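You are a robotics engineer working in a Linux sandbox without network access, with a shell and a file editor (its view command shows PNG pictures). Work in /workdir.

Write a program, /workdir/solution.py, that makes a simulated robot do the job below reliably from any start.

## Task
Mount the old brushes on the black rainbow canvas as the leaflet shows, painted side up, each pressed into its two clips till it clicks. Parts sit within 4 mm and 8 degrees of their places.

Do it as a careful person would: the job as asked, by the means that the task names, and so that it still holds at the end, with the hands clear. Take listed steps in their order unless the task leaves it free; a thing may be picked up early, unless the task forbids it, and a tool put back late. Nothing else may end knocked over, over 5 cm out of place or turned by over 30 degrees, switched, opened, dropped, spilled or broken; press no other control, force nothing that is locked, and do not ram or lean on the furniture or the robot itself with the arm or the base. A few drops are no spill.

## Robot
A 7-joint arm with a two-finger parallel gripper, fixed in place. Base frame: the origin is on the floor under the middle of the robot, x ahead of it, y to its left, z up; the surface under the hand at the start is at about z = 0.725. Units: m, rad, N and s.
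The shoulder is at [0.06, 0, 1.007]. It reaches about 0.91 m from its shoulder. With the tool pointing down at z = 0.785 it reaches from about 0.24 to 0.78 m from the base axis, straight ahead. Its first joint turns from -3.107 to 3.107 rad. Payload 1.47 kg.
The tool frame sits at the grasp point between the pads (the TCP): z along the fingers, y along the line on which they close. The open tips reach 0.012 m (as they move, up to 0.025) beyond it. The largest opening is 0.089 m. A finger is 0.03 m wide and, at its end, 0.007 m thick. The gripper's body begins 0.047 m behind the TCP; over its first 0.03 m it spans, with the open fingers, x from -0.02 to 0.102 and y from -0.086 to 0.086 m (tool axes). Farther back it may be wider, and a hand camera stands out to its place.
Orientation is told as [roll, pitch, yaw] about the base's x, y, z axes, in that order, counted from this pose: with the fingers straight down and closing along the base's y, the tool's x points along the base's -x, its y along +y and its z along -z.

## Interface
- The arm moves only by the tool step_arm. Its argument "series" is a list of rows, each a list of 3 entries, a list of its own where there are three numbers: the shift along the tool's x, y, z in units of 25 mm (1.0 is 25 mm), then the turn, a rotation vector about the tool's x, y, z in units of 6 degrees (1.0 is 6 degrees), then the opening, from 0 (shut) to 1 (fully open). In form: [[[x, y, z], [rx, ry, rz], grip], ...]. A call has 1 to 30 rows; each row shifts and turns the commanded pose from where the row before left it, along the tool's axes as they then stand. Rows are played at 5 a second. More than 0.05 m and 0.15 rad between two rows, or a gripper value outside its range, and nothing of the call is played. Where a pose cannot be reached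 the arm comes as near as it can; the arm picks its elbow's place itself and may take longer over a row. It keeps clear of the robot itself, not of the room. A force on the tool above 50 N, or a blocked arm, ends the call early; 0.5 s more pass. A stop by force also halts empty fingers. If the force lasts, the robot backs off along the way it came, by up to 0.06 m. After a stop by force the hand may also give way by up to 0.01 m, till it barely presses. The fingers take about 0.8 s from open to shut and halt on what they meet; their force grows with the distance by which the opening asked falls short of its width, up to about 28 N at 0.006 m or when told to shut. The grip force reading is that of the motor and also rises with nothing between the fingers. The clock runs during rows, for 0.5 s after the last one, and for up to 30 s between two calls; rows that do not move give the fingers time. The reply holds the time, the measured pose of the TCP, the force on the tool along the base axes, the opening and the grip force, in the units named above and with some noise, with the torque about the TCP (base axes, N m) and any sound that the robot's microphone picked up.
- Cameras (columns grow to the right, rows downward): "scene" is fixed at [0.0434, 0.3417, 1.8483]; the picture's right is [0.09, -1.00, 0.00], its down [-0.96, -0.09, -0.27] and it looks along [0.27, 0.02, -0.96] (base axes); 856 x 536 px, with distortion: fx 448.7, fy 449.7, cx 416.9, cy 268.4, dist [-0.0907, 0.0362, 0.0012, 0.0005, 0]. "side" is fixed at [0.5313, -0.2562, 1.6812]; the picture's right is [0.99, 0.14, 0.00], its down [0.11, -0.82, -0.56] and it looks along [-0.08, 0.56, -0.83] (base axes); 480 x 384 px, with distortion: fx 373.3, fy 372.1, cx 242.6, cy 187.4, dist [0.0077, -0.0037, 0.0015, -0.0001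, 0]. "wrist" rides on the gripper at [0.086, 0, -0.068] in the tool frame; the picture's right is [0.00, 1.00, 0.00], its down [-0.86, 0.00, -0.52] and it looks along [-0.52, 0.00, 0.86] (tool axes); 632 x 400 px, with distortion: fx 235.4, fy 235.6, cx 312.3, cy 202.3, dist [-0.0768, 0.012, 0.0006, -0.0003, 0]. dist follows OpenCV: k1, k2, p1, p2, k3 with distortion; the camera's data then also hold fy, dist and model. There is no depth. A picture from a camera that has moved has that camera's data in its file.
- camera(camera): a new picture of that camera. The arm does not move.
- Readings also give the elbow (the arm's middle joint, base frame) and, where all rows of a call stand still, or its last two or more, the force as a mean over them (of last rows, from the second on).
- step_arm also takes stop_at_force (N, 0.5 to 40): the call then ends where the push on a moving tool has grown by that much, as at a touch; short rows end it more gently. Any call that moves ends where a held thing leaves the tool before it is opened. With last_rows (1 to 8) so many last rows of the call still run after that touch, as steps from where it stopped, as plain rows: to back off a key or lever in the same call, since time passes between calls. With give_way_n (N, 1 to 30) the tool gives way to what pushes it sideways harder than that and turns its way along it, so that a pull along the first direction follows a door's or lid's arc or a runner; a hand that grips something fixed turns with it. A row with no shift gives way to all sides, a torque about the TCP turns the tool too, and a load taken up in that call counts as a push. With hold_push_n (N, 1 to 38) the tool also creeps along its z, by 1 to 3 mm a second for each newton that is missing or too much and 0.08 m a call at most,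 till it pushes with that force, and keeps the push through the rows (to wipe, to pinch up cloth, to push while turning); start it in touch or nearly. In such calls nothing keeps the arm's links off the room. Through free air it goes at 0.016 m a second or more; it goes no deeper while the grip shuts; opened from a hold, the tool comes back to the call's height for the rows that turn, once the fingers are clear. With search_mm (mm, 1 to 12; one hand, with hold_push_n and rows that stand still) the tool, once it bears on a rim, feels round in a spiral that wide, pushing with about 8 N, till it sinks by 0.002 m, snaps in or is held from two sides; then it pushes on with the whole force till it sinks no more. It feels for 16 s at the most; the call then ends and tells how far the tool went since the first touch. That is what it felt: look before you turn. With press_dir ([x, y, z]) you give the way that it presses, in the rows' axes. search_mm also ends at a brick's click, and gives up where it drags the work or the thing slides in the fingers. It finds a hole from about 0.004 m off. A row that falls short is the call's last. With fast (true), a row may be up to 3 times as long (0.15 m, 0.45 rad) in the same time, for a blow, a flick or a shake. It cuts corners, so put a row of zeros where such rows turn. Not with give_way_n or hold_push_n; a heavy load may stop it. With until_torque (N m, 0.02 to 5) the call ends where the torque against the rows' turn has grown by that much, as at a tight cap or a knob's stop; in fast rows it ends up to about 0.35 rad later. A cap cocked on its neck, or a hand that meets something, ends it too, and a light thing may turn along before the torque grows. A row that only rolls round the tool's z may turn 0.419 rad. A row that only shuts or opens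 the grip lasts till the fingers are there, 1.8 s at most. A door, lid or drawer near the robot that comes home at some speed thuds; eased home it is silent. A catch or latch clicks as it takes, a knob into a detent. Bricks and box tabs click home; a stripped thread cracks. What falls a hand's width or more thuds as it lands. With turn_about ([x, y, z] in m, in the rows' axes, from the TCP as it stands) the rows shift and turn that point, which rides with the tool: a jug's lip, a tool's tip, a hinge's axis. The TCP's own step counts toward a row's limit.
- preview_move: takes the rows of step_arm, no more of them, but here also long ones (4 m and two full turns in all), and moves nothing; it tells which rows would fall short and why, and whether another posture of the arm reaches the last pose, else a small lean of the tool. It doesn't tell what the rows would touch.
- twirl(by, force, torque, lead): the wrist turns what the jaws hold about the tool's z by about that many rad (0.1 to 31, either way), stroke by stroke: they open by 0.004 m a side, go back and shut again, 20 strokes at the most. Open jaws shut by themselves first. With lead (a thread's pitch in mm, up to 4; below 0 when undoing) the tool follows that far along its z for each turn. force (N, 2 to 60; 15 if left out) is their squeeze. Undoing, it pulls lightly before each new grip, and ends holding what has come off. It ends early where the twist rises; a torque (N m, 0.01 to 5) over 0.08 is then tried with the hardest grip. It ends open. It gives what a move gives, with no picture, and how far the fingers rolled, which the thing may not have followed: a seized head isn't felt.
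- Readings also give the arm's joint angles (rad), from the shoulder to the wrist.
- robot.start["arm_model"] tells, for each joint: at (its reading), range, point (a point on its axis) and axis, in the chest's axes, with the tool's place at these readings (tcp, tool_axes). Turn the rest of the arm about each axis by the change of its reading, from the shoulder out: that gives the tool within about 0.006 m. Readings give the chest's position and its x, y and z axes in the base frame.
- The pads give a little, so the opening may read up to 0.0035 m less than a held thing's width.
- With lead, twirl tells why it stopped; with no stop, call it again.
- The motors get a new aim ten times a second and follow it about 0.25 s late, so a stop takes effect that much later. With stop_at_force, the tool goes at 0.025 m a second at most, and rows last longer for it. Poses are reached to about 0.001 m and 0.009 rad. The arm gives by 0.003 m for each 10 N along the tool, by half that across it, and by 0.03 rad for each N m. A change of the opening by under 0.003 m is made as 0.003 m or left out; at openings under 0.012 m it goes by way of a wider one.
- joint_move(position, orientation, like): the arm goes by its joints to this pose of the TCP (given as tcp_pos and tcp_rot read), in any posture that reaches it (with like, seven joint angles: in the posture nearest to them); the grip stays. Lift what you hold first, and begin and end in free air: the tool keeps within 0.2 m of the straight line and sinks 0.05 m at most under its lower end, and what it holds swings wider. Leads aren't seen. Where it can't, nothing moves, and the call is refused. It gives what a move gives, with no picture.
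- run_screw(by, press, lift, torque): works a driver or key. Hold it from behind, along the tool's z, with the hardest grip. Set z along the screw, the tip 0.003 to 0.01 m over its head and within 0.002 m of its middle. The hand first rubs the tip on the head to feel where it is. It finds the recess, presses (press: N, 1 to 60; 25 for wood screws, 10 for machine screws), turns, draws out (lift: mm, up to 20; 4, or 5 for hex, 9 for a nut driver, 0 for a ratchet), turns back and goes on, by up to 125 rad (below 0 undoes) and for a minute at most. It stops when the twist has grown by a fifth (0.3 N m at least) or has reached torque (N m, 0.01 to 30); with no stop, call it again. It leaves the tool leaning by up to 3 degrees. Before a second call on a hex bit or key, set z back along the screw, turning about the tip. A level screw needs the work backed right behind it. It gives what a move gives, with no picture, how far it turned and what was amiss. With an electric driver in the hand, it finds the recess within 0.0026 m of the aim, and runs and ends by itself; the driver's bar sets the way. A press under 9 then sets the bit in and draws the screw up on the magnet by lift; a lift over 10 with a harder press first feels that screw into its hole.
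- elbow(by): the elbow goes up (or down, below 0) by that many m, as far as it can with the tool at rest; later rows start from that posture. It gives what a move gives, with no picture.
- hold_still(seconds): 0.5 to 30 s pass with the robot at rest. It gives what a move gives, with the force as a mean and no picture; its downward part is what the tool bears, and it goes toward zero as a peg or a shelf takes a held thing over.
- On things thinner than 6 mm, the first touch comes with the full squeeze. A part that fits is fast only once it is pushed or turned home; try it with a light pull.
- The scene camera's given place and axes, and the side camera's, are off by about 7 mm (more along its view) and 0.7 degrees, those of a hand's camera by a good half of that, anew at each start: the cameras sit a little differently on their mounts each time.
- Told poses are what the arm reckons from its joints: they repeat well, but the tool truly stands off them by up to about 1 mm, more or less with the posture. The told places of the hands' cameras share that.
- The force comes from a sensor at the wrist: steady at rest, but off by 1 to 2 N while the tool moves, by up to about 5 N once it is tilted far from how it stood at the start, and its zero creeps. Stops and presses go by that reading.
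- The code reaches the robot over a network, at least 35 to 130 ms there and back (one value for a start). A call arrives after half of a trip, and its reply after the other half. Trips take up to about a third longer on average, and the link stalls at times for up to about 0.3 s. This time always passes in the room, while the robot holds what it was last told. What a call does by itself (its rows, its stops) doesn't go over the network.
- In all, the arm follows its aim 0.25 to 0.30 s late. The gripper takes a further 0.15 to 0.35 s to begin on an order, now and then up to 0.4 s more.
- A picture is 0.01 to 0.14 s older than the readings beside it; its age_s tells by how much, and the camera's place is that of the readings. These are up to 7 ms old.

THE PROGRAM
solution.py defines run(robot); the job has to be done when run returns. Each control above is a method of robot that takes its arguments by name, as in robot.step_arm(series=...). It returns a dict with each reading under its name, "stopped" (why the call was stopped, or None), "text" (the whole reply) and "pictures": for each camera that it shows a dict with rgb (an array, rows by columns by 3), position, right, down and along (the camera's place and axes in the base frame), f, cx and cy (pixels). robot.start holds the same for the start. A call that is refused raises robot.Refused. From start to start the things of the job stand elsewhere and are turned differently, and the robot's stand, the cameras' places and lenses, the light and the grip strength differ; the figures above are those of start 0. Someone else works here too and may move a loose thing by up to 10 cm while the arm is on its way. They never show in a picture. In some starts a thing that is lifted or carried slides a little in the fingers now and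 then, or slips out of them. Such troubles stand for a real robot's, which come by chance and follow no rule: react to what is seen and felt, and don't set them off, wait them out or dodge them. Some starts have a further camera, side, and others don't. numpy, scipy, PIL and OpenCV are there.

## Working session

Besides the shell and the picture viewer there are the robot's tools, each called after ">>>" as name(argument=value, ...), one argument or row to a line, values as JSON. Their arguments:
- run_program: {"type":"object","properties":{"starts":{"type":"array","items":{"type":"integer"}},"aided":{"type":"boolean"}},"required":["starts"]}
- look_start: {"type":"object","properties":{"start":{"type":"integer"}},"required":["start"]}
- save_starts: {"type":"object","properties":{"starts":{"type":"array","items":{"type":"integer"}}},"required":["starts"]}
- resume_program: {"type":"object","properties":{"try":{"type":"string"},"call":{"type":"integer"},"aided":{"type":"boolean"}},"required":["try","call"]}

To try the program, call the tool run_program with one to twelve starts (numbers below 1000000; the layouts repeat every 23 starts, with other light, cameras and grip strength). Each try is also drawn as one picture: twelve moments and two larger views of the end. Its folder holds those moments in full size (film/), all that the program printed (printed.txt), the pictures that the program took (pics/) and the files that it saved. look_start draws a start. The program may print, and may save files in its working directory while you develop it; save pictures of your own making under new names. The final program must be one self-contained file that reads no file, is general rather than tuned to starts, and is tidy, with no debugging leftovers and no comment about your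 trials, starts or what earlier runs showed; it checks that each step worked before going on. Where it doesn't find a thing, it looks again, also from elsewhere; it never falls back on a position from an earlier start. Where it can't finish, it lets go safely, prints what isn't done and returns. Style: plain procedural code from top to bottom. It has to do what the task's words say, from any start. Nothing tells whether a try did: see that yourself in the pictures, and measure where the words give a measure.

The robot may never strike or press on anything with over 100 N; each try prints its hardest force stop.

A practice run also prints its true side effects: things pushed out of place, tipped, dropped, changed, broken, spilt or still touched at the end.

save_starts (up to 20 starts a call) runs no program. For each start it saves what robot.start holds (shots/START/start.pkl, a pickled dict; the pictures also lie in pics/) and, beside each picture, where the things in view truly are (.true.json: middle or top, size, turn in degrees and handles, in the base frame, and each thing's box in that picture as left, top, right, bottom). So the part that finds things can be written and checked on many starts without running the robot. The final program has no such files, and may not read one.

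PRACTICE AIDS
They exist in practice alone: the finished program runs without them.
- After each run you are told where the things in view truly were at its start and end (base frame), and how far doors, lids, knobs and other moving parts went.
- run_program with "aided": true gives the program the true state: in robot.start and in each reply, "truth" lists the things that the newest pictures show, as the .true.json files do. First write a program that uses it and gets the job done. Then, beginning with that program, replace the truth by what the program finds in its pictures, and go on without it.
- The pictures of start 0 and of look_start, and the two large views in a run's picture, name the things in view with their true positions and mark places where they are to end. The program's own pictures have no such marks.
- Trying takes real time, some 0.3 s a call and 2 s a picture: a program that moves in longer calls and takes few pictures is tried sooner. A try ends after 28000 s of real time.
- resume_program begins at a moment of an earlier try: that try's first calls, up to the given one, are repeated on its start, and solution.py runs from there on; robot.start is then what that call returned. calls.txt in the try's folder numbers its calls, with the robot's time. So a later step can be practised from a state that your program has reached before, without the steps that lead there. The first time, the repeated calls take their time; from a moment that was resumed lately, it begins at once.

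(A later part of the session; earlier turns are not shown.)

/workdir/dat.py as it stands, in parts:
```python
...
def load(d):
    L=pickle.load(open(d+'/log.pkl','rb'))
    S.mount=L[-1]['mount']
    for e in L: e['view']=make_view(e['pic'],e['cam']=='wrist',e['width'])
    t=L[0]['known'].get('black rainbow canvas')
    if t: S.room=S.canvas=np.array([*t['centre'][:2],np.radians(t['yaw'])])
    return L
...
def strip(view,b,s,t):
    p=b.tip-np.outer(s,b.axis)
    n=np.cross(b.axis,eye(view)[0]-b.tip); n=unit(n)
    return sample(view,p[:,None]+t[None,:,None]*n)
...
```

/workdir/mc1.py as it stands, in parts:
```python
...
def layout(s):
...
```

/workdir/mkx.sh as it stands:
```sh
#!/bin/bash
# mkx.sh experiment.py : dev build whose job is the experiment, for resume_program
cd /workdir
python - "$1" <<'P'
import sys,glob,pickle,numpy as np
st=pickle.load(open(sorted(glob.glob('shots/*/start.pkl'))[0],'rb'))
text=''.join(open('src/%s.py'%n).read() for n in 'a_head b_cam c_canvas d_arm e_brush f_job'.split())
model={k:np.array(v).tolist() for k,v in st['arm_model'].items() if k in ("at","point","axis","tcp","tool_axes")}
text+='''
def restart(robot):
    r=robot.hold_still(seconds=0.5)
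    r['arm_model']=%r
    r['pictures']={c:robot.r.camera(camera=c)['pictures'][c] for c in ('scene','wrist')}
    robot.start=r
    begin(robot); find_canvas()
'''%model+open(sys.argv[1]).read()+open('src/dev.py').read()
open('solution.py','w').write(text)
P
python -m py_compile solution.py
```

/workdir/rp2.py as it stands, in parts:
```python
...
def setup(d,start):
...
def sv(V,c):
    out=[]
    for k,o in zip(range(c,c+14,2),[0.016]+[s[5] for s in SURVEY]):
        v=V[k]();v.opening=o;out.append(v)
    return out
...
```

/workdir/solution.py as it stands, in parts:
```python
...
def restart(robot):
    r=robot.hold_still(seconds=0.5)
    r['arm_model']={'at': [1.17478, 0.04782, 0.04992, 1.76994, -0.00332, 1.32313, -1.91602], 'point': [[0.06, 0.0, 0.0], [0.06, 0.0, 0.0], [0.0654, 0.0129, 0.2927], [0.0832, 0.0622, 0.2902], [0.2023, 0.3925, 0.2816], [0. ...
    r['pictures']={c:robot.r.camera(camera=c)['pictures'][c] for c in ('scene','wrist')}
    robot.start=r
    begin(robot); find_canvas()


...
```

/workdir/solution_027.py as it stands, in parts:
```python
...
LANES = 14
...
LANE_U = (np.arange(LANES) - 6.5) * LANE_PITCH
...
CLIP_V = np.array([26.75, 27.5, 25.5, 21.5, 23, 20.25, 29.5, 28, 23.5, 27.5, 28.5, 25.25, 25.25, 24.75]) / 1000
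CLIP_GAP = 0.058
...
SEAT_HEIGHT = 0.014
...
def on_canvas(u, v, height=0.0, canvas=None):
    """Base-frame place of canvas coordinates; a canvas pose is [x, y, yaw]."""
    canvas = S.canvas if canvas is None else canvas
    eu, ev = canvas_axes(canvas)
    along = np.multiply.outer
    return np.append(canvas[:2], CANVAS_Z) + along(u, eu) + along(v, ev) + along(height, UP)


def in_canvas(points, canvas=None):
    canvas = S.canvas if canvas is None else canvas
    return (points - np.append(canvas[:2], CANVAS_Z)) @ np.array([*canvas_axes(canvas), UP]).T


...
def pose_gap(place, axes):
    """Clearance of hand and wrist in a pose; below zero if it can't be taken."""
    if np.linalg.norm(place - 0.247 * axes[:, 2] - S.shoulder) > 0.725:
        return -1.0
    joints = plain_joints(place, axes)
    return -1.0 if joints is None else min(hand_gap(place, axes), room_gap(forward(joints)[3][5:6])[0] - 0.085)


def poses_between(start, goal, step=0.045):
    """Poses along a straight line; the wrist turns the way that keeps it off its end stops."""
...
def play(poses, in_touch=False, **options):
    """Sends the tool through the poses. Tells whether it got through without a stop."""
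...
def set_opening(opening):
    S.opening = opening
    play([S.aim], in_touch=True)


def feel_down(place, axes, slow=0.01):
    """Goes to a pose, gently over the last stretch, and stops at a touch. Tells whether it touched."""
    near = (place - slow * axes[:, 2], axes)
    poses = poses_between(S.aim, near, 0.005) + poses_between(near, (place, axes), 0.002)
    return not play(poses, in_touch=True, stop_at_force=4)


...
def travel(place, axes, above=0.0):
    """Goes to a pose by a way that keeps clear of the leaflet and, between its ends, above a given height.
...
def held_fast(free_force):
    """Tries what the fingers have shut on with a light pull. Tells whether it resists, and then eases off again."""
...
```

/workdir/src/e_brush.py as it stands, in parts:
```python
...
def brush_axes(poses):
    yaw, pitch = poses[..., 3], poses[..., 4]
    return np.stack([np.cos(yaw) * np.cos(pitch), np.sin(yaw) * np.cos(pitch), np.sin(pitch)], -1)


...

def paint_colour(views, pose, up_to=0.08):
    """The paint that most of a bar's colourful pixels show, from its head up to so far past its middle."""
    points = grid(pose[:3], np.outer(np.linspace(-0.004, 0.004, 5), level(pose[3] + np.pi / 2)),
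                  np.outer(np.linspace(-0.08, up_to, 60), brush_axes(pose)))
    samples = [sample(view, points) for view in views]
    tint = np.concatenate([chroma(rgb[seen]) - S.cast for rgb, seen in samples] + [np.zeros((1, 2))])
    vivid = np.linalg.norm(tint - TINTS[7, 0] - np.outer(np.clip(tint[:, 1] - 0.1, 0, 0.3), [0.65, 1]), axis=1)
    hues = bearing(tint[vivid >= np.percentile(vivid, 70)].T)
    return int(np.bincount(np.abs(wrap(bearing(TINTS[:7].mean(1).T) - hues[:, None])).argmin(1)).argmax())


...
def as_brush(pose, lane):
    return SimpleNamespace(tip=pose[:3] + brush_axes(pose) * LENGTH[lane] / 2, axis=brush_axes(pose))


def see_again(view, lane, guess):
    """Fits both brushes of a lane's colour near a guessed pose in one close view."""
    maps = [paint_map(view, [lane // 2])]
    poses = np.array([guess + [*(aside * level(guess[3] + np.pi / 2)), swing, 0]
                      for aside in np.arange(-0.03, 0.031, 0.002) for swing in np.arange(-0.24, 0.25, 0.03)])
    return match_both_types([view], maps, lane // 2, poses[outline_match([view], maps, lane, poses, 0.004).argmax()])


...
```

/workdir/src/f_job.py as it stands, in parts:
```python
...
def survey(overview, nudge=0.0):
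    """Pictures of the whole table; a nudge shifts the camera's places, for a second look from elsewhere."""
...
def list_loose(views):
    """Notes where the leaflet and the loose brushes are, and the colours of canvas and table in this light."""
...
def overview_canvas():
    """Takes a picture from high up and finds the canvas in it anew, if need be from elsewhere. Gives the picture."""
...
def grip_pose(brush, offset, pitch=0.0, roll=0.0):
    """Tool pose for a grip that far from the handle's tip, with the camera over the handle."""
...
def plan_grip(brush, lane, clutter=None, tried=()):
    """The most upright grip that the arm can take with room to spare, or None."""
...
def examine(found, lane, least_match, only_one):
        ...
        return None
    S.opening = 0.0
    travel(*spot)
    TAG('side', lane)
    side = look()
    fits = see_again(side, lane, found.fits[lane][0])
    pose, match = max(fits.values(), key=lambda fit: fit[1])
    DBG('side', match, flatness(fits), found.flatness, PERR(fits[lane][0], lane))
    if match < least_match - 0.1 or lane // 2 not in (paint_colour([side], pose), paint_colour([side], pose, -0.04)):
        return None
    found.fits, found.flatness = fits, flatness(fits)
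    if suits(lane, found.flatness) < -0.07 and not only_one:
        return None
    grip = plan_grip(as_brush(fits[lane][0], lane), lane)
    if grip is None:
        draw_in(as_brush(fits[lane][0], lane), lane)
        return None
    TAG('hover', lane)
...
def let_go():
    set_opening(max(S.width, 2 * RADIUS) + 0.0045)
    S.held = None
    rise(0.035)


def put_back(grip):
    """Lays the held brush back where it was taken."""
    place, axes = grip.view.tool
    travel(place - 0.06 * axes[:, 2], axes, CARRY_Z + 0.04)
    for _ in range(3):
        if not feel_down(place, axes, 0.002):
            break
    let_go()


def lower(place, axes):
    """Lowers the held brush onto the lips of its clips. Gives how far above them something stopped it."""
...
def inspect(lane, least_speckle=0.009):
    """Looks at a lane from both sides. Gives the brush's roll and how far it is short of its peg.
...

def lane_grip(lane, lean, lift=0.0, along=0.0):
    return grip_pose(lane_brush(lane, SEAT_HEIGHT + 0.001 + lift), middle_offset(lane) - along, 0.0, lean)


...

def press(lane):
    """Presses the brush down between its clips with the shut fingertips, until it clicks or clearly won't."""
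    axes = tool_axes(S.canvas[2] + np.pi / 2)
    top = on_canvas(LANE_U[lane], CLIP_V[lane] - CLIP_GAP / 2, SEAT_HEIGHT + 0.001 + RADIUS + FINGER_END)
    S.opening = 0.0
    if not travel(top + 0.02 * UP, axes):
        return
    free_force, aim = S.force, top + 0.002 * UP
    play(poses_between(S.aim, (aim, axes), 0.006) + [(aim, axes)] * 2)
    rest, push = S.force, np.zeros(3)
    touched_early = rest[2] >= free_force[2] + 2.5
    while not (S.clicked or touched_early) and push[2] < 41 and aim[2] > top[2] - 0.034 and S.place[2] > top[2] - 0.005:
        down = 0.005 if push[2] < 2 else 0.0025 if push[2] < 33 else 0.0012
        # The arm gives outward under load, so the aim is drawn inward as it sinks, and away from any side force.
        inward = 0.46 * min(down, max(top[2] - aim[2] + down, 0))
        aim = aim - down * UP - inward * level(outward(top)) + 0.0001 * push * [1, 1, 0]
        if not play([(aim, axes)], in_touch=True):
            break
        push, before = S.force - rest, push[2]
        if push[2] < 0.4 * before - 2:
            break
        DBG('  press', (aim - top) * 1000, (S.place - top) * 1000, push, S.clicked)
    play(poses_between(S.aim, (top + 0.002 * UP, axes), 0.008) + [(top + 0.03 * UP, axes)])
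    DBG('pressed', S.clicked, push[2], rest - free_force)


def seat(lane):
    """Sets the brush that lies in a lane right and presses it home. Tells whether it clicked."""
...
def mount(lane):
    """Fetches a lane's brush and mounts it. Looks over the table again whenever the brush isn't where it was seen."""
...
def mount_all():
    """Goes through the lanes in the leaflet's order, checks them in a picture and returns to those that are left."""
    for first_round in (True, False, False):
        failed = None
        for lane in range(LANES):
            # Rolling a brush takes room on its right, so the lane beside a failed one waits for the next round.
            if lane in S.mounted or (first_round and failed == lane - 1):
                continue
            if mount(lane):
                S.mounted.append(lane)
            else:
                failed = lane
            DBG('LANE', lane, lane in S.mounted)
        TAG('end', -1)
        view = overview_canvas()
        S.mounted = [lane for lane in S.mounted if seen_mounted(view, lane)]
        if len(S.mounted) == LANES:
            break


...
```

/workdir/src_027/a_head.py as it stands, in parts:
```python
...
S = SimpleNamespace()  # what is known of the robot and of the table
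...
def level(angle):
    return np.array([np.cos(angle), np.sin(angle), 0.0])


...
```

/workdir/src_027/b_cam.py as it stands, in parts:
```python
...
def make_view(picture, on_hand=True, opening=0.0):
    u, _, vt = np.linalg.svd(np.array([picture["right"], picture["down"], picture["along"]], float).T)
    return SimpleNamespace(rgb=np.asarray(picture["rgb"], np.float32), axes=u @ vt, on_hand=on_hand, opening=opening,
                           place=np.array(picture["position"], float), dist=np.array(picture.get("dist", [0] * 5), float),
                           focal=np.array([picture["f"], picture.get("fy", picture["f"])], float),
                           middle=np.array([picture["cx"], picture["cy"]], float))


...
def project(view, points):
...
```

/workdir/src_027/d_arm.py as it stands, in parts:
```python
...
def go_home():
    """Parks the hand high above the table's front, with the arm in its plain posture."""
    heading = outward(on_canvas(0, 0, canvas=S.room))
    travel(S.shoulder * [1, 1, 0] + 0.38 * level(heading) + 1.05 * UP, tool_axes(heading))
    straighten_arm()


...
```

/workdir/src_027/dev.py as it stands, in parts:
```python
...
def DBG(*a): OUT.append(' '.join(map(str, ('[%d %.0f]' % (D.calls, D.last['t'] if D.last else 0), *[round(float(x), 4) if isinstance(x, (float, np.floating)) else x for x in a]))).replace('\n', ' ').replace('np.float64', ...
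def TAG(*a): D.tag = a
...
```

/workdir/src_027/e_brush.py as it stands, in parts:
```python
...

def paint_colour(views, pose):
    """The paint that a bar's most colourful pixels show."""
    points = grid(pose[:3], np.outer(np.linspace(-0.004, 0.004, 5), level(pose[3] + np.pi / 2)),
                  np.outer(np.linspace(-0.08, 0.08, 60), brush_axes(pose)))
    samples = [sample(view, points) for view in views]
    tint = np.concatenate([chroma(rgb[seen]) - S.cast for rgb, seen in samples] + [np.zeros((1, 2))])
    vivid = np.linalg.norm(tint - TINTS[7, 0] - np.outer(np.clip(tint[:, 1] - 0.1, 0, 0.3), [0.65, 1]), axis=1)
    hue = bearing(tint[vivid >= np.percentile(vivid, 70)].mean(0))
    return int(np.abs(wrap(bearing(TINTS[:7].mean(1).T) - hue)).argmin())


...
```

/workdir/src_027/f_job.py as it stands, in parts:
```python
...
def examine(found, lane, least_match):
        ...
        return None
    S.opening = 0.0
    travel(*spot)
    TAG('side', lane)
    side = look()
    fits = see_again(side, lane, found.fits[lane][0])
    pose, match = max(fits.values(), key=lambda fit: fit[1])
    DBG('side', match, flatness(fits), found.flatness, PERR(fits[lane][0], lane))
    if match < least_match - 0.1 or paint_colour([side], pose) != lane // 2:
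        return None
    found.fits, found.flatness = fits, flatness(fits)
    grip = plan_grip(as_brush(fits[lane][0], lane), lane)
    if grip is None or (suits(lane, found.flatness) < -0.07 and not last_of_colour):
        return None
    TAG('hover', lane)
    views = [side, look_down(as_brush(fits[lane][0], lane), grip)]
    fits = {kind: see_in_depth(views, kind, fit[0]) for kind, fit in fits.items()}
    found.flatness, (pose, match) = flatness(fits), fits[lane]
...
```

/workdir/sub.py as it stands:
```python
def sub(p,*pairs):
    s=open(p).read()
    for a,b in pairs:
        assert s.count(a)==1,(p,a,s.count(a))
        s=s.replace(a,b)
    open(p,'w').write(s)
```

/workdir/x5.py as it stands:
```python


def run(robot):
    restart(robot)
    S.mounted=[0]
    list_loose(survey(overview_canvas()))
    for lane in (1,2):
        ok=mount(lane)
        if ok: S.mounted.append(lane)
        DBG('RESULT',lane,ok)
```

```bash
cd /workdir && cat > flt.sh <<'E'
#!/bin/bash
grep -v "  press\|final\|leaflet\|track\|likeness\|  pull\|laid\|heard: snap\|joint_move" $1/dbg.txt | sed -e 's/: the force on the tool changed.*\] \[/ [/' -e 's/\(\.[0-9]\{3\}\)[0-9]*/\1/g' | cut -c1-${2:-130}
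E
chmod +x flt.sh; cat runs/036_start147/printed.txt; ./flt.sh runs/036_start147 | tail -n +5 | head -70
```

```text
[36 201] side 0.480 -0.236 -0.201 err [-6.6  5.   1.8] z0.750 p0.3 t135
[50 223] loose 0:0.75/-0.40 1:0.63/-0.10 1:0.62/0.07 2:0.90/-0.14 2:0.79/0.13 3:0.89/0.13 3:0.87/-0.08 4:0.84/0.12 4:0.75/-0.06 4:
[52 246] side 0.456 -0.226 -0.402 err [-5.6  4.7  1.8] z0.750 p0.3 t135
[66 268] loose 0:0.59/-0.24 1:0.63/-0.10 1:0.61/0.07 2:0.89/-0.13 2:0.78/0.15 3:0.91/-0.11 3:0.89/0.13 4:0.83/0.12 4:0.72/-0.06 5:
[68 290] side 0.474 -0.233 -0.243 err [-5.8  4.9  2. ] z0.751 p0.3 t135
[82 312] loose 0:0.73/-0.40 1:0.66/-0.14 1:0.62/0.09 2:0.89/-0.12 2:0.71/0.10 3:0.92/-0.11 3:0.88/0.12 4:0.84/0.12 4:0.66/-0.07 5:
[84 334] side 0.455 -0.214 -0.399 err [-7.   4.3  2.2] z0.751 p0.9 t135
[98 355] loose 0:0.61/-0.19 1:0.67/-0.30 1:0.61/0.10 2:0.87/-0.07 2:0.73/0.11 3:0.90/-0.12 3:0.89/0.12 4:0.80/0.10 4:0.74/-0.08 5:
[100 379] side 0.466 -0.207 -0.193 err [-4.5  5.5  1.6] z0.750 p0.2 t135
[114 401] loose 0:0.74/-0.40 1:0.63/-0.11 1:0.60/0.07 2:0.90/-0.13 2:0.79/0.15 3:0.92/-0.12 3:0.89/0.12 4:0.83/0.12 4:0.73/-0.06 5
[114 401] RESULT 1 False
[116 421] side 0.849 -0.033 0.069 err [-0.6  0.5  3.5] z0.734 p-0.1 t29
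[118 423] hover 0.761 0.110 err [0.4 0.1 2.8] z0.733 p-0.4 t29 0.996
[118 423] grip (offset=(0.017), aside=0, opening=0.021, blocked=(0.117), cost=(16.8), pitch=(0.0), roll=(0.0))
[120 427] down short 0.975 low 4.625 err [-0.251  0.422 -0.975] [-0.4 -0.2  0.4] [-0.058 -0.157  0.925  2.929  0.405  0.328  2.098
[121 429] shut 0.010 [-0.5 -0.3  0.4] [-0.245  0.522 -0.875]
[122 429]   truth in hand shut [-0.407 -0.225  2.762] 30
[122 429] as seen 0.096 0.125 -10.0
[125 434]   truth in hand carry [-0.66   0.491  1.951] 31
[132 443]   truth in lane [0.5 0.8 0. ] 0.0 45
[134 446]   truth in lane [0.5 0.8 0. ] 0.0 45
[134 446] inspect 30.0 -1.0 0.961 0.076
[137 452] lane grip 0.56 0.001 0.012 [ 0.286 -0.509  0.136]
[138 453] regrip 0.56 0.0 -0.001
[145 463]   truth in lane [ 0.5 -0.2  1. ] 0.0 1
[147 466]   truth in lane [ 0.5 -0.2  1. ] 0.0 1
[147 466] inspect 0.0 0.0 0.974 0.078
[154 474] pressed True 17.6 [ 0.1  0.  -0.1]
[154 474] RESULT 2 True
[154 474] cpu 128.070 pictures 63
```

```bash
cd /workdir && python clean.py >/dev/null; cat > v54.py <<'E'
import pickle
from rp2 import *
np.set_printoptions(precision=3,suppress=True)
V=setup('runs/027_start147',147); list_loose(sv(V,sorted(V)[1]))
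L=pickle.load(open('runs/036_start147/log.pkl','rb'))
T=[]
for e in L:
    if e['tag']==('side',1) and e['place'][2]<0.9 and e['place'][1]>0.1:
        v=make_view(e['pic'],True,e['width']);S.mount=e['mount'];S.cast=np.float32([0.023,0.004]);S.canvas=e['canvas']
        t=e['known']['pointed green brush'];c=np.array(t['centre'])
        pose=np.array([*c,np.radians(t['yaw']-90),0])
        fits=see_again(v,1,pose)
        p,m=fits[1]
        print(e['call'],p,m,[paint_colour([v],p,x) for x in (0.08,0,-0.04,-0.06)],plan_grip(as_brush(p,1),1))
        im=e['pic']['rgb'].copy()
        for s in np.linspace(-0.097,0.097,20):
            for o in (-0.006,0.006):
                q=project(v,(p[:3]+s*brush_axes(p)+o*level(p[3]+np.pi/2))[None])[0]
                cv2.circle(im,tuple(q.round().astype(int)),1,(255,255,255) if s<0 else (0,255,255),-1)
        T.append(im[...,::-1])
cv2.imwrite('/tmp/m1.png',cv2.resize(T[0],None,fx=1.6,fy=1.6))
E
python v54.py
```

```text
36 [0.462 0.25  0.751 4.597 0.005] 0.47622670241830384 [3, 3, 3, 3] namespace(offset=np.float64(0.09485), aside=0, opening=0.021, blocked=0, cost=np.float64(0.0), pitch=np.float64(0.0), roll=np.float64(0.0))
52 [0.461 0.249 0.751 4.601 0.007] 0.4587938018631076 [3, 3, 3, 3] namespace(offset=np.float64(0.09485), aside=0, opening=0.021, blocked=0, cost=np.float64(0.0), pitch=np.float64(0.0), roll=np.float64(0.0))
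68 [0.462 0.249 0.751 4.597 0.005] 0.4708687285015234 [3, 3, 3, 3] namespace(offset=np.float64(0.09485), aside=0, opening=0.021, blocked=0, cost=np.float64(0.0), pitch=np.float64(0.0), roll=np.float64(0.0))
84 [ 0.463  0.245  0.749  4.602 -0.002] 0.44799183193081477 [3, 3, 3, 3] namespace(offset=np.float64(0.09485), aside=0, opening=0.021, blocked=0, cost=np.float64(0.0), pitch=np.float64(0.0), roll=np.float64(0.0))
100 [ 0.462  0.246  0.75   4.601 -0.006] 0.47031001811240164 [3, 3, 3, 3] namespace(offset=np.float64(0.09485), aside=0, opening=0.021, blocked=0, cost=np.float64(0.0), pitch=np.float64(0.0), roll=np.float64(0.0))
```

View /tmp/m1.png

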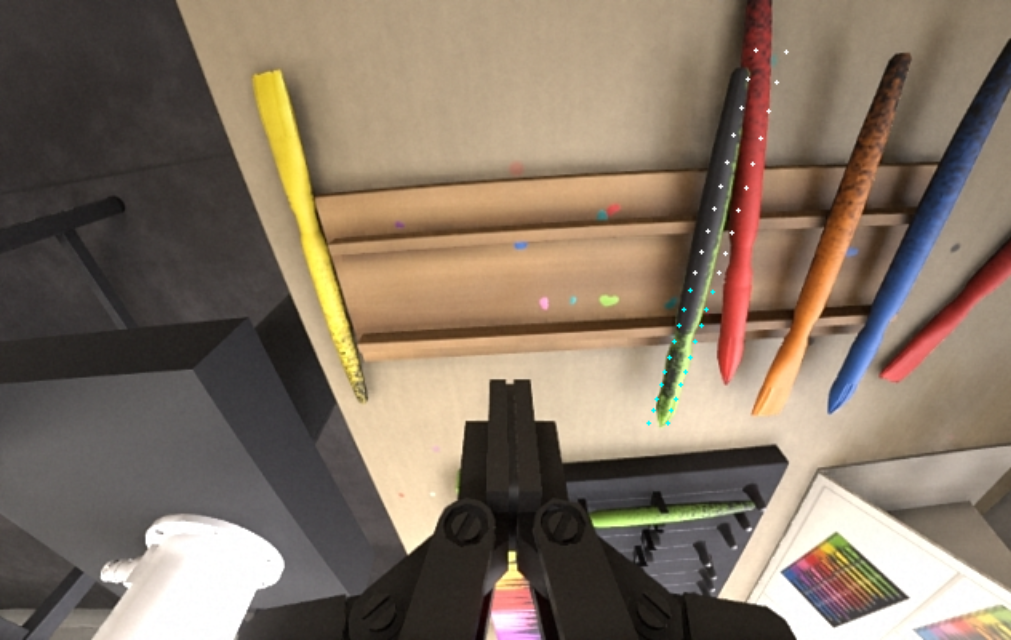

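```bash
cd /workdir && python - <<'E'
from sub import sub
sub('src/e_brush.py',
('''def paint_colour(views, pose, up_to=0.08):
    """The paint that most of a bar's colourful pixels show, from its head up to so far past its middle."""''','''def paint_colour(views, pose):
    """The paint that most of a bar's colourful pixels show."""'''),
('''np.linspace(-0.08, up_to, 60), brush_axes(pose)''','''np.linspace(-0.08, 0.08, 60), brush_axes(pose)'''))
sub('src/f_job.py',
('''    if match < least_match - 0.1 or lane // 2 not in (paint_colour([side], pose), paint_colour([side], pose, -0.04)):
''','''    if match < least_match - 0.1 or paint_colour([side], pose) != lane // 2:
'''))
s=open('src/f_job.py').read()
a=s.index('def lane_grip'); b=s.index('def press(')
new='''def lane_grip(lane, lean, swing, along, lift=0.0):
    """Tool pose for a grip between a lane's clips. A swing of 1 turns the brush across the handles of its neighbours."""
    point = on_canvas(LANE_U[lane], CLIP_V[lane] - CLIP_GAP / 2, SEAT_HEIGHT + 0.001 + 0.011 * swing + lift)
    axis = level(S.canvas[2] + (1 + swing) * np.pi / 2)
    return grip_pose(SimpleNamespace(tip=point, axis=axis), -along, 0.0, lean)


def close_in_lane(lane, lean=0.0, swing=0, along=0.0):
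    """Shuts the fingers on the brush that lies in a lane.

    Gives the force reading from free air, or None if they hold nothing."""
    place, axes = lane_grip(lane, lean, swing, along)
    S.opening = 0.0185 + 0.003 * swing
    if travel(place - 0.03 * axes[:, 2], axes):
        free_force = S.force
        feel_down(place, axes)
        if (place - S.place) @ axes[:, 2] < 0.003:
            set_opening(0.0)
        DBG('lane grip', lean, swing, along, S.width, (S.place - place) @ axes * 1000, S.joints)
        if 0.009 < S.width < 0.0145:
            return free_force
    return None


def on_edge(lane):
    """Tells from its width between upright fingers whether the eight-sided handle lies on an edge instead of a face."""
    wider = close_in_lane(lane) is not None and S.width > np.median(S.widths) + 0.00055
    let_go()
    return wider


def regrip(lane, first, last, shift):
    """Takes the brush with a first lean and swing, shifts it toward the peg and lays it back with the last ones."""
    first = np.append(first, -np.clip(shift, -0.007, 0.007))
    last = np.append(last, first[2] + shift)
    free_force = close_in_lane(lane, *first)
    if free_force is not None and not S.clicked:
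        S.clicked = held_fast(free_force)
    if free_force is not None and not S.clicked:
        DBG('regrip', first, last)
        lift, count = (0.005, 7) if first[1] == last[1] else (0.022, 15)
        poses = [lane_grip(lane, *state, lift) for state in np.linspace(first, last, count)]
        play(poses_between(S.aim, poses[0], 0.008) + poses[1:])
        lower(*lane_grip(lane, *last))
    let_go()
    return free_force is not None


def set_right(lane, steps, shift):
    """Rolls the brush to the right by so many of its handle's eight faces, and shifts it toward the peg.

    For each face the hand leans over an empty lane. If there is none beside it, the brush is laid crosswise meanwhile."""
    left, right = lane - 1 in S.mounted, lane + 1 in S.mounted
    lean, swing = -0.57 if right and not left else 0.57, int(left and right and steps != 0)
    in_lane, upright, leaning = (0.0, 0), (0.0, swing), (lean, swing)
    moves = [(in_lane, upright)] * swing + [(upright, leaning) if steps * lean > 0 else (leaning, upright)] * abs(steps)
    if swing or steps * lean >= 0:
        moves.append((upright, in_lane))
    return all(S.clicked or regrip(lane, *ends, shift if k == 0 else 0.0) for k, ends in enumerate(moves))


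'''
s=s[:a]+new+s[b:]
a=s.index('    for first_round in'); b=s.index("        TAG('end', -1)")
s=s[:a]+'''    for _ in range(3):
        for lane in range(LANES):
            if lane not in S.mounted and mount(lane):
                S.mounted.append(lane)
            DBG('LANE', lane, lane in S.mounted)
'''+s[b:]
open('src/f_job.py','w').write(s)
E
python clean.py; cat > mc3.py <<'E'
from mc1 import *
for s in range(23):
    layout(s)
    g=np.array([[pose_gap(*lane_grip(l,lean,sw,0.0,lift)) for l in range(1,13)] for lean,sw,lift in ((0,1,0),(0.57,1,0),(0.57,1,0.025),(0,0.5,0.022))])
    m=np.array([[pose_gap(*lane_grip(l,lean,0,0.0)) for l in range(14)] for lean in (0.57,-0.57)])
    print(s,(g.min(1)*1000).round(),(m.min(1)*1000).round(), np.nonzero(m[0]<0)[0],np.nonzero(m[1]<0)[0])
layout(0)
import solution_027 as old
old.S.__dict__.update(S.__dict__)
print(np.abs(old.lane_grip(5,0.3,0.005,0.004)[0]-lane_grip(5,0.3,0,0.004,0.005)[0]).max(),np.abs(old.lane_grip(5,0.3,0.005,0.004)[1]-lane_grip(5,0.3,0,0.004,0.005)[1]).max())
print(in_canvas(lane_grip(5,0.57,1,0)[0]),in_canvas(lane_grip(5,0,1,0)[0]))
E
python mc3.py; sed -n 636,646p runs/035_start147/calls.txt
```

```text
undefined set()
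S set only set() S never set set()
1488 lines; longest 125 over 130: 0
0 [69. 32. 57. 85.] [21. 21.] [] []
1 [69. 32. 57. 85.] [21. 21.] [] []
2 [69. 32. 57. 85.] [21. 21.] [] []
3 [69. 32. 57. 85.] [21. 21.] [] []
4 [69. 32. 57. 85.] [21. 21.] [] []
5 [69. 32. 57. 85.] [21. 21.] [] []
6 [69. 32. 57. 85.] [21. 21.] [] []
7 [69. 32. 57. 85.] [21. 21.] [] []
8 [69. 32. 57. 85.] [21. 21.] [] []
9 [69. 32. 57. 85.] [21. 21.] [] []
10 [69. 32. 57. 85.] [21. 21.] [] []
11 [69. 32. 57. 85.] [21. 21.] [] []
12 [69. 32. 57. 85.] [21. 21.] [] []
13 [69. 32. 57. 85.] [21. 21.] [] []
14 [69. 32. 57. 85.] [21. 21.] [] []
15 [69. 32. 57. 85.] [21. 21.] [] []
16 [69. 32. 57. 85.] [21. 21.] [] []
17 [69. 32. 57. 85.] [21. 21.] [] []
18 [69. 32. 57. 85.] [21. 21.] [] []
19 [69. 32. 57. 85.] [21. 21.] [] []
20 [69. 32. 57. 85.] [21. 21.] [] []
21 [69. 32. 57. 85.] [21. 21.] [] []
22 [69. 32. 57. 85.] [21. 21.] [] []
0.0 0.0
[-0.04  0.    0.04] [-0.04 -0.01  0.05]
636 1115.1 s step_arm
637 1115.2 s camera
638 1117.0 s step_arm
639 1119.7 s step_arm
640 1121.1 s step_arm
641 1121.2 s camera
642 1123.0 s step_arm
643 1126.8 s step_arm
644 1126.9 s camera
645 1128.4 s step_arm
646 1130.2 s step_arm
```

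```bash
cd /workdir && sed -n 734,741p runs/035_start147/calls.txt; cat > x7.py <<'E'


def run(robot):
    restart(robot)
    lane=S.lane=1; S.mounted=[k for k in range(14) if k!=lane]; S.clicked=False
    DBG('RESULT',seat(lane))
    go_home()
E
./mkx.sh x7.py; head -3 runs/030_start147/printed.txt; sed -n 524,530p runs/030_start147/calls.txt
```

```text
734 1270.4 s step_arm
735 1272.4 s step_arm
736 1272.5 s camera
737 1275.4 s step_arm
738 1275.5 s camera
739 1277.4 s step_arm
740 1279.1 s step_arm
741 1280.1 s step_arm
524 853.3 s step_arm
525 855.5 s step_arm
526 855.6 s camera
527 858.5 s step_arm
528 858.5 s camera
529 859.7 s hold_still
530 859.8 s camera
```

>>> resume_program(
  try="027_start147",
  call=528,
  aided=true,
)

```text
start 147: the program ran to its end; ended at 1017 s after 89 calls; force stops 0; side effects: none; picture: runs/037_start147/film.png
truly, at the start (base frame, m): black rainbow canvas middle [0.435, -0.115, 0.744], turned -90.0 degrees; flat green brush middle [0.339, 0.253, 0.749], turned -2.0 degrees; pointed green brush middle [0.431, 0.245, 0.749], turned -2.0 degrees; flat yellow brush middle [0.264, 0.266, 0.731], turned 177.0 degrees; pointed yellow brush middle [0.45, -0.445, 0.75], turned 175.0 degrees; pointed orange brush middle [0.674, -0.527, 0.731], turned 157.0 degrees; flat orange brush middle [0.523, 0.246, 0.749], turned -2.0 degrees; flat red brush middle [0.654, 0.239, 0.731], turned -22.0 degrees; pointed red brush middle [0.474, 0.288, 0.747], turned 0.0 degrees; flat pink brush middle [0.587, -0.488, 0.749], turned 171.0 degrees; pointed pink brush middle [0.36, -0.447, 0.749], turned 171.0 degrees; pointed purple brush middle [0.54, -0.491, 0.749], turned 171.0 degrees; flat purple brush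 middle [0.495, -0.476, 0.749], turned 171.0 degrees; pointed blue brush middle [0.569, 0.245, 0.749], turned -2.0 degrees; flat blue brush middle [0.405, -0.459, 0.749], turned 171.0 degrees; brush picture leaflet middle [0.712, -0.156, 0.858], turned -88.0 degrees
truly, at the end (base frame, m): black rainbow canvas middle [0.441, -0.119, 0.744], turned -89.0 degrees; flat green brush middle [0.439, 0.056, 0.757], turned -89.0 degrees; pointed green brush middle [0.436, 0.029, 0.757], turned -89.0 degrees; flat yellow brush middle [0.435, 0.002, 0.757], turned -89.0 degrees; pointed yellow brush middle [0.423, -0.025, 0.757], turned -89.0 degrees; pointed orange brush middle [0.43, -0.052, 0.757], turned -89.0 degrees; flat orange brush middle [0.433, -0.079, 0.757], turned -90.0 degrees; flat red brush middle [0.44, -0.106, 0.757], turned -89.0 degrees; pointed red brush middle [0.436, -0.133, 0.757], turned -90.0 degrees; flat pink brush middle [0.43, -0.16, 0.757], turned -89.0 degrees; pointed pink brush middle [0.43, -0.187, 0.757], turned -90.0 degrees; pointed purple brush middle [0.446, -0.214, 0.757], turned -89.0 degrees; flat purple brush middle [0.435, -0.241, 0.757], turned -90.0 degrees; pointed blue brush middle [0.441, -0.268, 0.757], turned -89.0 degrees; flat blue brush middle [0.433, -0.295, 0.757], turned -89.0 degrees; brush picture leaflet middle [0.712, -0.156, 0.858], turned -88.0 degrees
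```

```bash
cd /workdir && cat runs/037_start147/printed.txt; grep -v "  press" runs/037_start147/dbg.txt | sed -e 's/: the force on the tool changed.*\] \[/ [/' -e 's/\(\.[0-9]\{3\}\)[0-9]*/\1/g' | cut -c1-160 | tail -n +6
```

```text
[23 915]   truth in lane [-0.547  1.651  0.   ] 180.0 135
[23 915] track [0.019 1.736 0.991] 0.8 0.780
[23 915] inspect 122.5 -1.0 0.924 0.016
[25 920]   > step_arm stopped in row 11 [0.127, 0.086, -0.049, 2.574, 0.012, 0.48, 0.061]
[26 921] lane grip 0.0 0.0 0.001 0.012 [ 0.303 -0.132 -2.5  ] [ 0.127  0.086 -0.049  2.574  0.01   0.48   0.061]
[27 923]   pull [ 0.4 -0.3  0.4] [ 0.1 -0.2  0.1]
[27 923] regrip [0.    0.    0.001] [0. 1. 0.]
[29 929]   > step_arm stopped in row 7 [0.11, 0.047, -0.033, 2.569, 0.0, 0.529, -1.503]
[31 931]   > OFF [ 0.401 -0.255  3.3  ] [0.108, 0.047, -0.033, 2.571, 0.017, 0.524, -1.524] [-2.0, -0.6, 7.8]
[31 931] laid 1 [-0.259  0.398 -3.3  ] [-2.  -0.6  7.8] 0.012 [ 0.108  0.047 -0.033  2.571  0.017  0.524 -1.524]
[36 940] lane grip 0.57 1.0 -0.0 0.012 [ 0.14  -0.722  0.152] [ 0.084  0.463 -0.026  1.976  0.042  1.271 -1.548]
[37 941]   pull [-0.2 -0.7  1.1] [-0.6 -0.8  0.9]
[37 941] regrip [ 0.57  1.   -0.  ] [0. 1. 0.]
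[40 946] laid 0 [-0.455 -0.004 -0.6  ] [-0.5  0.1  1.8] 0.012 [ 0.098  0.056 -0.023  2.571  0.01   0.518 -1.513]
[45 954] lane grip 0.57 1.0 -0.0 0.012 [0.036 0.1   0.694] [ 0.079  0.466 -0.019  1.97   0.035  1.272 -1.545]
[46 956]   pull [-0.3 -0.8  1.1] [-0.3 -0.8  0.9]
[46 956] regrip [ 0.57  1.   -0.  ] [0. 1. 0.]
[49 960] laid 0 [ 0.047 -0.198  0.3  ] [-0.1 -0.1  0.5] 0.012 [ 0.091  0.056 -0.014  2.576  0.003  0.51  -1.51 ]
[54 969] lane grip 0.57 1.0 -0.0 0.012 [-0.162 -0.178  0.635] [ 0.098  0.471 -0.045  1.967  0.051  1.279 -1.553]
[55 970]   pull [-0.2 -0.7  1.2] [-0.4 -0.8  0.9]
[55 970] regrip [ 0.57  1.   -0.  ] [0. 1. 0.]
[58 975] laid 0 [0.344 0.105 0.   ] [ 0.  -0.2  1.3] 0.012 [ 0.12   0.058 -0.042  2.571  0.005  0.517 -1.508]
[63 982] lane grip 0.0 1.0 -0.0 0.012 [-0.455 -0.004  0.4  ] [ 0.119  0.059 -0.042  2.571  0.005  0.515 -1.508]
[64 984]   pull [-0.1  0.1  0.5] [-0.1  0.   0.2]
[64 984] regrip [ 0.  1. -0.] [0. 0. 0.]
[67 991] laid 0 [-0.199  0.053  0.   ] [-0.1  0.2  0.4] 0.012 [ 0.12   0.089 -0.044  2.578  0.016  0.473  0.052]
[71 996]   truth in lane [ 0.418 -0.366  1.   ] 0.0 1
[73 998]   truth in lane [ 0.418 -0.366  1.   ] 0.0 1
[73 998] track [-0.272  1.282 -1.052] 0.666 0.0
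[75 1001]   truth in lane [ 0.418 -0.366  1.   ] 0.0 1
[75 1001] track [ 0.274 -0.445 -1.566] 1.0 0.948
[77 1004]   truth in lane [ 0.418 -0.366  1.   ] 0.0 1
[79 1007]   truth in lane [ 0.418 -0.366  1.   ] 0.0 1
[79 1007] track [-0.367  1.898  0.394] 0.666 0.771
[79 1007] inspect 2.5 0.5 0.942 0.074
[85 1014]   > step_arm None ['heard: snap'] [0.019, 0.061, 0.058, 2.578, -0.01, 0.496, 0.077]
[86 1015] pressed True 19.6 [-0.2  0.1  0.2]
[86 1015] RESULT True
[87 1017] cpu 21.104 pictures 15
```

```bash
cd /workdir && grep -h "lane grip 0.0 " runs/0[12]*/dbg.txt runs/03[0-6]*/dbg.txt | awk '{print $NF}' | tr -d ']' | python -c "
import sys,numpy as np
a=np.array([float(x) for x in sys.stdin.read().split() if x]);print(len(a),np.histogram(a,[-30,-5,-3,-2.5,-2,-1.5,-1,0,3]))"; grep -H "lane grip 0.0 " runs/0[123]*/dbg.txt | awk '{x=$NF; gsub("]","",x); if (x+0<-1.5) print}' | cut -c1-120 | head -30
```

```text
0 (array([0, 0, 0, 0, 0, 0, 0, 0]), array([-30. ,  -5. ,  -3. ,  -2.5,  -2. ,  -1.5,  -1. ,   0. ,   3. ]))
runs/037_start147/dbg.txt:[63 982] lane grip 0.0 1.0 -0.0 0.012 [-0.455 -0.004  0.4  ] [ 0.119  0.059 -0.042  2.571  0.0
```

```bash
cd /workdir && grep -H "lane grip 0.0 " runs/0[0123]*/dbg.txt | python -c "
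import sys,re,numpy as np
A=[]
for l in sys.stdin:
    m=re.findall(r'\[([^\]]*)\]',l)
    try: e=[float(x) for x in m[1].split()]
    except: continue
    A.append(e[2])
    if e[2]<-1.5: print(l.strip()[:110])
print(len(A),np.histogram(A,[-30,-5,-3,-2.5,-2,-1.5,-1,0,3]))"
```

```text
runs/019_start41/dbg.txt:[303 508] lane grip 0.0 0.0 0.0129 [ 0.183  0.187 -1.7  ]
runs/019_start41/dbg.txt:[462 731] lane grip 0.0 0.0 0.0122 [ 0.243  0.848 -1.9  ]
runs/020_start30/dbg.txt:[164 278] lane grip 0.0 -0.0 0.012 [ 0.146  0.508 -2.2  ]
runs/020_start30/dbg.txt:[173 293] lane grip 0.0 -0.0 0.0127 [-0.201  0.955 -1.8  ]
runs/020_start53/dbg.txt:[290 443] lane grip 0.0 0.0 0.012 [ 0.499  0.226 -1.7  ]
runs/024_start135/dbg.txt:[652 971] lane grip 0.0 -0.0 0.012 [-0.505  1.799 -2.6  ]
runs/024_start135/dbg.txt:[661 986] lane grip 0.0 -0.0 0.012 [-0.307  1.098 -2.6  ]
runs/030_start147/dbg.txt:[32 931] lane grip 0.0 0.0 0.012 [ 0.814  0.494 -2.5  ]
runs/030_start147/dbg.txt:[73 986] lane grip 0.0 0.0 0.012 [ 0.786 -0.093 -2.5  ]
runs/030_start147/dbg.txt:[87 1007] lane grip 0.0 0.0 0.012 [-0.509 -0.011 -1.9  ]
runs/030_start147/dbg.txt:[101 1028] lane grip 0.0 0.0 0.012 [ 0.592 -0.101 -2.4  ]
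runs/030_start147/dbg.txt:[123 1063] lane grip 0.0 0.0 0.012 [-0.155 -0.333 -2.3  ]
runs/030_start147/dbg.txt:[137 1085] lane grip 0.0 0.0 0.0127 [ 0.357  0.401 -2.5  ]
runs/035_start147/dbg.txt:[598 1145] lane grip 0.0 0.0 0.0127 [ 0.098 -0.907 -2.6  ]
runs/037_start147/dbg.txt:[26 921] lane grip 0.0 0.0 0.001 0.012 [ 0.303 -0.132 -2.5  ] [ 0.127  0.086 -0.049 
69 (array([ 0,  0,  3,  7,  5,  9,  8, 37]), array([-30. ,  -5. ,  -3. ,  -2.5,  -2. ,  -1.5,  -1. ,   0. ,   3. ]))
```

```bash
cd /workdir && python - <<'E'
from sub import sub
sub('src/f_job.py',
('''        if (place - S.place) @ axes[:, 2] < 0.003:
            set_opening(0.0)''','''        if (place - S.place) @ axes[:, 2] < 0.0037:
            set_opening(0.0)'''))
E
sed -i 's/S.lane=1/S.lane=2/' x7.py; ./mkx.sh x7.py
```

```text
(no output)
```

>>> resume_program(
  try="035_start147",
  call=738,
  aided=true,
)

```text
start 147: the program ran to its end; ended at 1327 s after 26 calls; force stops 0; side effects: none; picture: runs/038_start147/film.png
truly, at the start (base frame, m): black rainbow canvas middle [0.435, -0.115, 0.744], turned -90.0 degrees; flat green brush middle [0.339, 0.253, 0.749], turned -2.0 degrees; pointed green brush middle [0.431, 0.245, 0.749], turned -2.0 degrees; flat yellow brush middle [0.264, 0.266, 0.731], turned 177.0 degrees; pointed yellow brush middle [0.45, -0.445, 0.75], turned 175.0 degrees; pointed orange brush middle [0.674, -0.527, 0.731], turned 157.0 degrees; flat orange brush middle [0.523, 0.246, 0.749], turned -2.0 degrees; flat red brush middle [0.654, 0.239, 0.731], turned -22.0 degrees; pointed red brush middle [0.474, 0.288, 0.747], turned 0.0 degrees; flat pink brush middle [0.587, -0.488, 0.749], turned 171.0 degrees; pointed pink brush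 middle [0.36, -0.447, 0.749], turned 171.0 degrees; pointed purple brush middle [0.54, -0.491, 0.749], turned 171.0 degrees; flat purple brush middle [0.495, -0.476, 0.749], turned 171.0 degrees; pointed blue brush middle [0.569, 0.245, 0.749], turned -2.0 degrees; flat blue brush middle [0.405, -0.459, 0.749], turned 171.0 degrees; brush picture leaflet middle [0.712, -0.156, 0.858], turned -88.0 degrees
truly, at the end (base frame, m): black rainbow canvas middle [0.432, -0.119, 0.744], turned -90.0 degrees; flat green brush middle [0.433, 0.056, 0.757], turned -90.0 degrees; pointed green brush middle [0.454, 0.243, 0.749], turned -126.0 degrees; flat yellow brush middle [0.264, 0.266, 0.731], turned 177.0 degrees; pointed yellow brush middle [0.416, -0.024, 0.757], turned -90.0 degrees; pointed orange brush middle [0.422, -0.052, 0.757], turned -90.0 degrees; flat orange brush middle [0.425, -0.079, 0.757], turned -90.0 degrees; flat red brush middle [0.431, -0.105, 0.758], turned -90.0 degrees; pointed red brush middle [0.442, 0.243, 0.759], turned 4.0 degrees; flat pink brush middle [0.587, -0.488, 0.749], turned 171.0 degrees; pointed pink brush middle [0.36, -0.447, 0.749], turned 171.0 degrees; pointed purple brush middle [0.539, -0.491, 0.749], turned 171.0 degrees; flat purple brush middle [0.424, -0.24, 0.757], turned -90.0 degrees; pointed blue brush middle [0.571, 0.245, 0.749], turned -2.0 degrees; flat blue brush middle [0.405, -0.459, 0.749], turned 171.0 degrees; brush picture leaflet middle [0.712, -0.156, 0.858], turned -88.0 degrees
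```

```bash
cd /workdir && cat runs/038_start147/printed.txt; ./flt.sh runs/038_start147 | tail -n +3; sed -i 's/for lane in (1,2)/for lane in (3,2)/' x5.py; ./mkx.sh x5.py
```

```text
[19 1299] loose 0:0.78/-0.11 0:0.66/0.02 1:0.71/0.00 1:0.57/0.07 1:0.31/-0.01 2:0.78/0.03 2:0.78/0.07 3:0.87/-0.32 3:0.77/0.11 3:0
[21 1322]   truth in lane [-263.5 -163.2  -26. ] 267.0 29
[23 1325]   truth in lane [-263.5 -163.2  -26. ] 267.0 29
[23 1325] inspect 172.5 8.5 0.753 0.007
[23 1325] RESULT False
[24 1327] cpu 21.603 pictures 10
```

>>> resume_program(
  try="027_start147",
  call=56,
  aided=true,
)

```text
start 147: the program ran to its end; ended at 313 s after 119 calls; force stops 0; side effects: none; picture: runs/039_start147/film.png
truly, at the start (base frame, m): black rainbow canvas middle [0.435, -0.115, 0.744], turned -90.0 degrees; flat green brush middle [0.339, 0.253, 0.749], turned -2.0 degrees; pointed green brush middle [0.431, 0.245, 0.749], turned -2.0 degrees; flat yellow brush middle [0.264, 0.266, 0.731], turned 177.0 degrees; pointed yellow brush middle [0.45, -0.445, 0.75], turned 175.0 degrees; pointed orange brush middle [0.674, -0.527, 0.731], turned 157.0 degrees; flat orange brush middle [0.523, 0.246, 0.749], turned -2.0 degrees; flat red brush middle [0.654, 0.239, 0.731], turned -22.0 degrees; pointed red brush middle [0.474, 0.288, 0.747], turned 0.0 degrees; flat pink brush middle [0.587, -0.488, 0.749], turned 171.0 degrees; pointed pink brush middle [0.36, -0.447, 0.749], turned 171.0 degrees; pointed purple brush middle [0.54, -0.491, 0.749], turned 171.0 degrees; flat purple brush middle [0.495, -0.476, 0.749], turned 171.0 degrees; pointed blue brush middle [0.569, 0.245, 0.749], turned -2.0 degrees; flat blue brush middle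 [0.405, -0.459, 0.749], turned 171.0 degrees; brush picture leaflet middle [0.712, -0.156, 0.858], turned -88.0 degrees
truly, at the end (base frame, m): black rainbow canvas middle [0.435, -0.117, 0.744], turned -90.0 degrees; flat green brush middle [0.434, 0.059, 0.757], turned -90.0 degrees; pointed green brush middle [0.456, 0.244, 0.749], turned 177.0 degrees; flat yellow brush middle [0.43, 0.005, 0.757], turned -90.0 degrees; pointed yellow brush middle [0.418, -0.022, 0.757], turned -90.0 degrees; pointed orange brush middle [0.674, -0.527, 0.731], turned 157.0 degrees; flat orange brush middle [0.523, 0.246, 0.749], turned -2.0 degrees; flat red brush middle [0.654, 0.239, 0.731], turned -22.0 degrees; pointed red brush middle [0.474, 0.288, 0.747], turned 0.0 degrees; flat pink brush middle [0.587, -0.488, 0.749], turned 171.0 degrees; pointed pink brush middle [0.36, -0.447, 0.749], turned 171.0 degrees; pointed purple brush middle [0.54, -0.491, 0.749], turned 171.0 degrees; flat purple brush middle [0.495, -0.476, 0.749], turned 171.0 degrees; pointed blue brush middle [0.569, 0.245, 0.749], turned -2.0 degrees; flat blue brush middle [0.405, -0.459, 0.749], turned 171.0 degrees; brush rest middle [0.431, 0.25, 0.735], turned -92.0 degrees
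```

```bash
cd /workdir && cat runs/039_start147/printed.txt; ./flt.sh runs/039_start147 | awk '/RESULT 3/{f=1} f'; sed -n 96,112p runs/027_start141/calls.txt | tr '\n' ';'
```

```text
[62 232] RESULT 3 True
[64 236] side 0.845 -0.026 0.077 err [-0.6  0.5  3.1] z0.734 p-0.1 t29
[66 238] hover 0.758 0.109 err [0.3 0.  2.1] z0.733 p-0.5 t29 0.995
[66 238] grip (offset=(0.017), aside=0, opening=0.021, blocked=(0.122), cost=(16.8), pitch=(0.0), roll=(0.0))
[68 243] down short 0.687 low 3.551 err [ 0.163  0.383 -0.687] [-0.4  0.1  0.3] [ 0.239 -0.12   0.581  2.941  0.246  0.3    2.203]
[69 244] shut 0.010 [-0.4  0.1  0.4] [ 0.262  0.378 -0.688]
[70 244]   truth in hand shut [-0.266 -0.515  2.152] 30
[70 244] as seen 0.077 0.127 -10.0
[73 250]   truth in hand carry [-0.806  0.082  1.648] 31
[80 258]   truth in lane [-0.5  0.8  2. ] -1.0 29
[82 261]   truth in lane [-0.5  0.8  2. ] -1.0 29
[82 261] inspect 17.5 -1.5 0.958 0.081
[84 266]   > step_arm stopped in row 11 [0.302, 0.068, -0.284, 2.599, 0.044, 0.476, -0.019]
[85 267] lane grip 0.0 0 0.0 0.012 [ 0.441 -0.21  -2.8  ] [ 0.302  0.068 -0.284  2.599  0.045  0.476 -0.023]
[90 275] lane grip 0.0 0.0 0.001 0.012 [ 0.241 -0.113  0.   ] [ 0.295  0.082 -0.278  2.59   0.059  0.476 -0.035]
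[91 276] regrip [0.    0.    0.001] [-0.57  0.    0.  ]
[93 280]   > step_arm stopped in row 3 [0.55, 0.208, -0.255, 2.445, -0.7, 0.815, 0.871]
[94 281]   > step_arm stopped in row 3 [0.552, 0.211, -0.253, 2.443, -0.703, 0.817, 0.878]
[98 288]   > step_arm stopped in row 11 [0.37, 0.068, -0.351, 2.601, 0.056, 0.478, -0.031]
[99 290] lane grip 0.0 0.0 -0.0 0.012 [-0.26  -0.609 -2.7  ] [ 0.37   0.068 -0.351  2.601  0.058  0.478 -0.031]
[100 291] regrip [ 0.  0. -0.] [0. 0. 0.]
[107 301]   truth in lane [-0.5 -0.2  1. ] 0.0 1
[109 304]   truth in lane [-0.5 -0.2  1. ] 0.0 1
[109 304] inspect -5.0 -0.5 0.979 0.074
[117 313] pressed True 23.5 [ 0.  -0.2  0.1]
[117 313] RESULT 2 True
[117 313] cpu 40.083 pictures 29
96 151.4 s step_arm;97 152.3 s step_arm;98 153.3 s step_arm;99 154.3 s step_arm;100 156.5 s step_arm;101 156.6 s camera;102 159.3 s step_arm;103 159.4 s camera;104 161.4 s step_arm;105 161.5 s camera;106 164.5 s step_arm;107 164.6 s camera;108 167.6 s step_arm;109 167.6 s camera;110 169.6 s step_arm;111 169.6 s camera;112 173.9 s step_arm;
```

```bash
cd /workdir && grep -n "0.0037" src/f_job.py && cat > x8.py <<'E'


def run(robot):
    restart(robot)
    S.mounted=list(range(8))
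    list_loose(survey(overview_canvas()))
    for lane in (9,10,12,13):
        if mount(lane): S.mounted.append(lane)
    global seat
    plain=seat
    for lane,steps in ((11,2),(8,-1)):
        def seat(lane):
            st=inspect(lane); DBG('BEFORE',st)
            DBG('SPOIL',set_right(lane,steps,0.0))
            return plain(lane)
        ok=mount(lane)
        if ok: S.mounted.append(lane)
        DBG('RESULT',lane,ok)
    go_home()
E
./mkx.sh x8.py
```

```text
489:        if (place - S.place) @ axes[:, 2] < 0.0037:
```

>>> resume_program(
  try="027_start142",
  call=261,
  aided=true,
)

```text
start 142: the program ran to its end; ended at 1009 s after 367 calls; force stops 0; side effects: none; picture: runs/040_start142/film.png
truly, at the start (base frame, m): black rainbow canvas middle [0.432, 0.256, 0.744], turned -47.0 degrees; flat green brush middle [0.138, 0.458, 0.749], turned 45.0 degrees; pointed green brush middle [0.206, 0.52, 0.749], turned 45.0 degrees; flat yellow brush middle [0.062, 0.451, 0.745], turned 44.0 degrees; pointed yellow brush middle [0.639, -0.011, 0.749], turned -139.0 degrees; pointed orange brush middle [0.782, 0.106, 0.749], turned -139.0 degrees; flat orange brush middle [0.269, 0.587, 0.749], turned 45.0 degrees; flat red brush middle [0.238, 0.553, 0.749], turned 45.0 degrees; pointed red brush middle [0.175, 0.486, 0.749], turned 45.0 degrees; flat pink brush middle [0.856, 0.144, 0.731], turned -150.0 degrees; pointed pink brush middle [0.535, -0.09, 0.731], turned 33.0 degrees; pointed purple brush middle [0.718, 0.039, 0.749], turned -139.0 degrees; flat purple brush middle [0.678, 0.015, 0.749], turned -139.0 degrees; pointed blue brush middle [0.328, 0.709, 0.731], turned -65.0 degrees; flat blue brush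 middle [0.64, -0.082, 0.746], turned 44.0 degrees; brush picture leaflet middle [0.599, 0.463, 0.858], turned -44.0 degrees
truly, at the end (base frame, m): black rainbow canvas middle [0.438, 0.26, 0.744], turned -47.0 degrees; flat green brush middle [0.318, 0.388, 0.757], turned -47.0 degrees; pointed green brush middle [0.334, 0.366, 0.757], turned -47.0 degrees; flat yellow brush middle [0.351, 0.345, 0.757], turned -47.0 degrees; pointed yellow brush middle [0.361, 0.317, 0.757], turned -47.0 degrees; pointed orange brush middle [0.384, 0.302, 0.757], turned -47.0 degrees; flat orange brush middle [0.405, 0.284, 0.757], turned -48.0 degrees; flat red brush middle [0.428, 0.269, 0.757], turned -47.0 degrees; pointed red brush middle [0.443, 0.246, 0.757], turned -47.0 degrees; flat pink brush middle [0.457, 0.222, 0.757], turned -47.0 degrees; pointed pink brush middle [0.475, 0.202, 0.757], turned -47.0 degrees; pointed purple brush middle [0.505, 0.193, 0.757], turned -47.0 degrees; flat purple brush middle [0.515, 0.166, 0.757], turned -47.0 degrees; pointed blue brush middle [0.537, 0.15, 0.757], turned -47.0 degrees; flat blue brush middle [0.55, 0.124, 0.757], turned -47.0 degrees; brush picture leaflet middle [0.599, 0.463, 0.858], turned -44.0 degrees
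```

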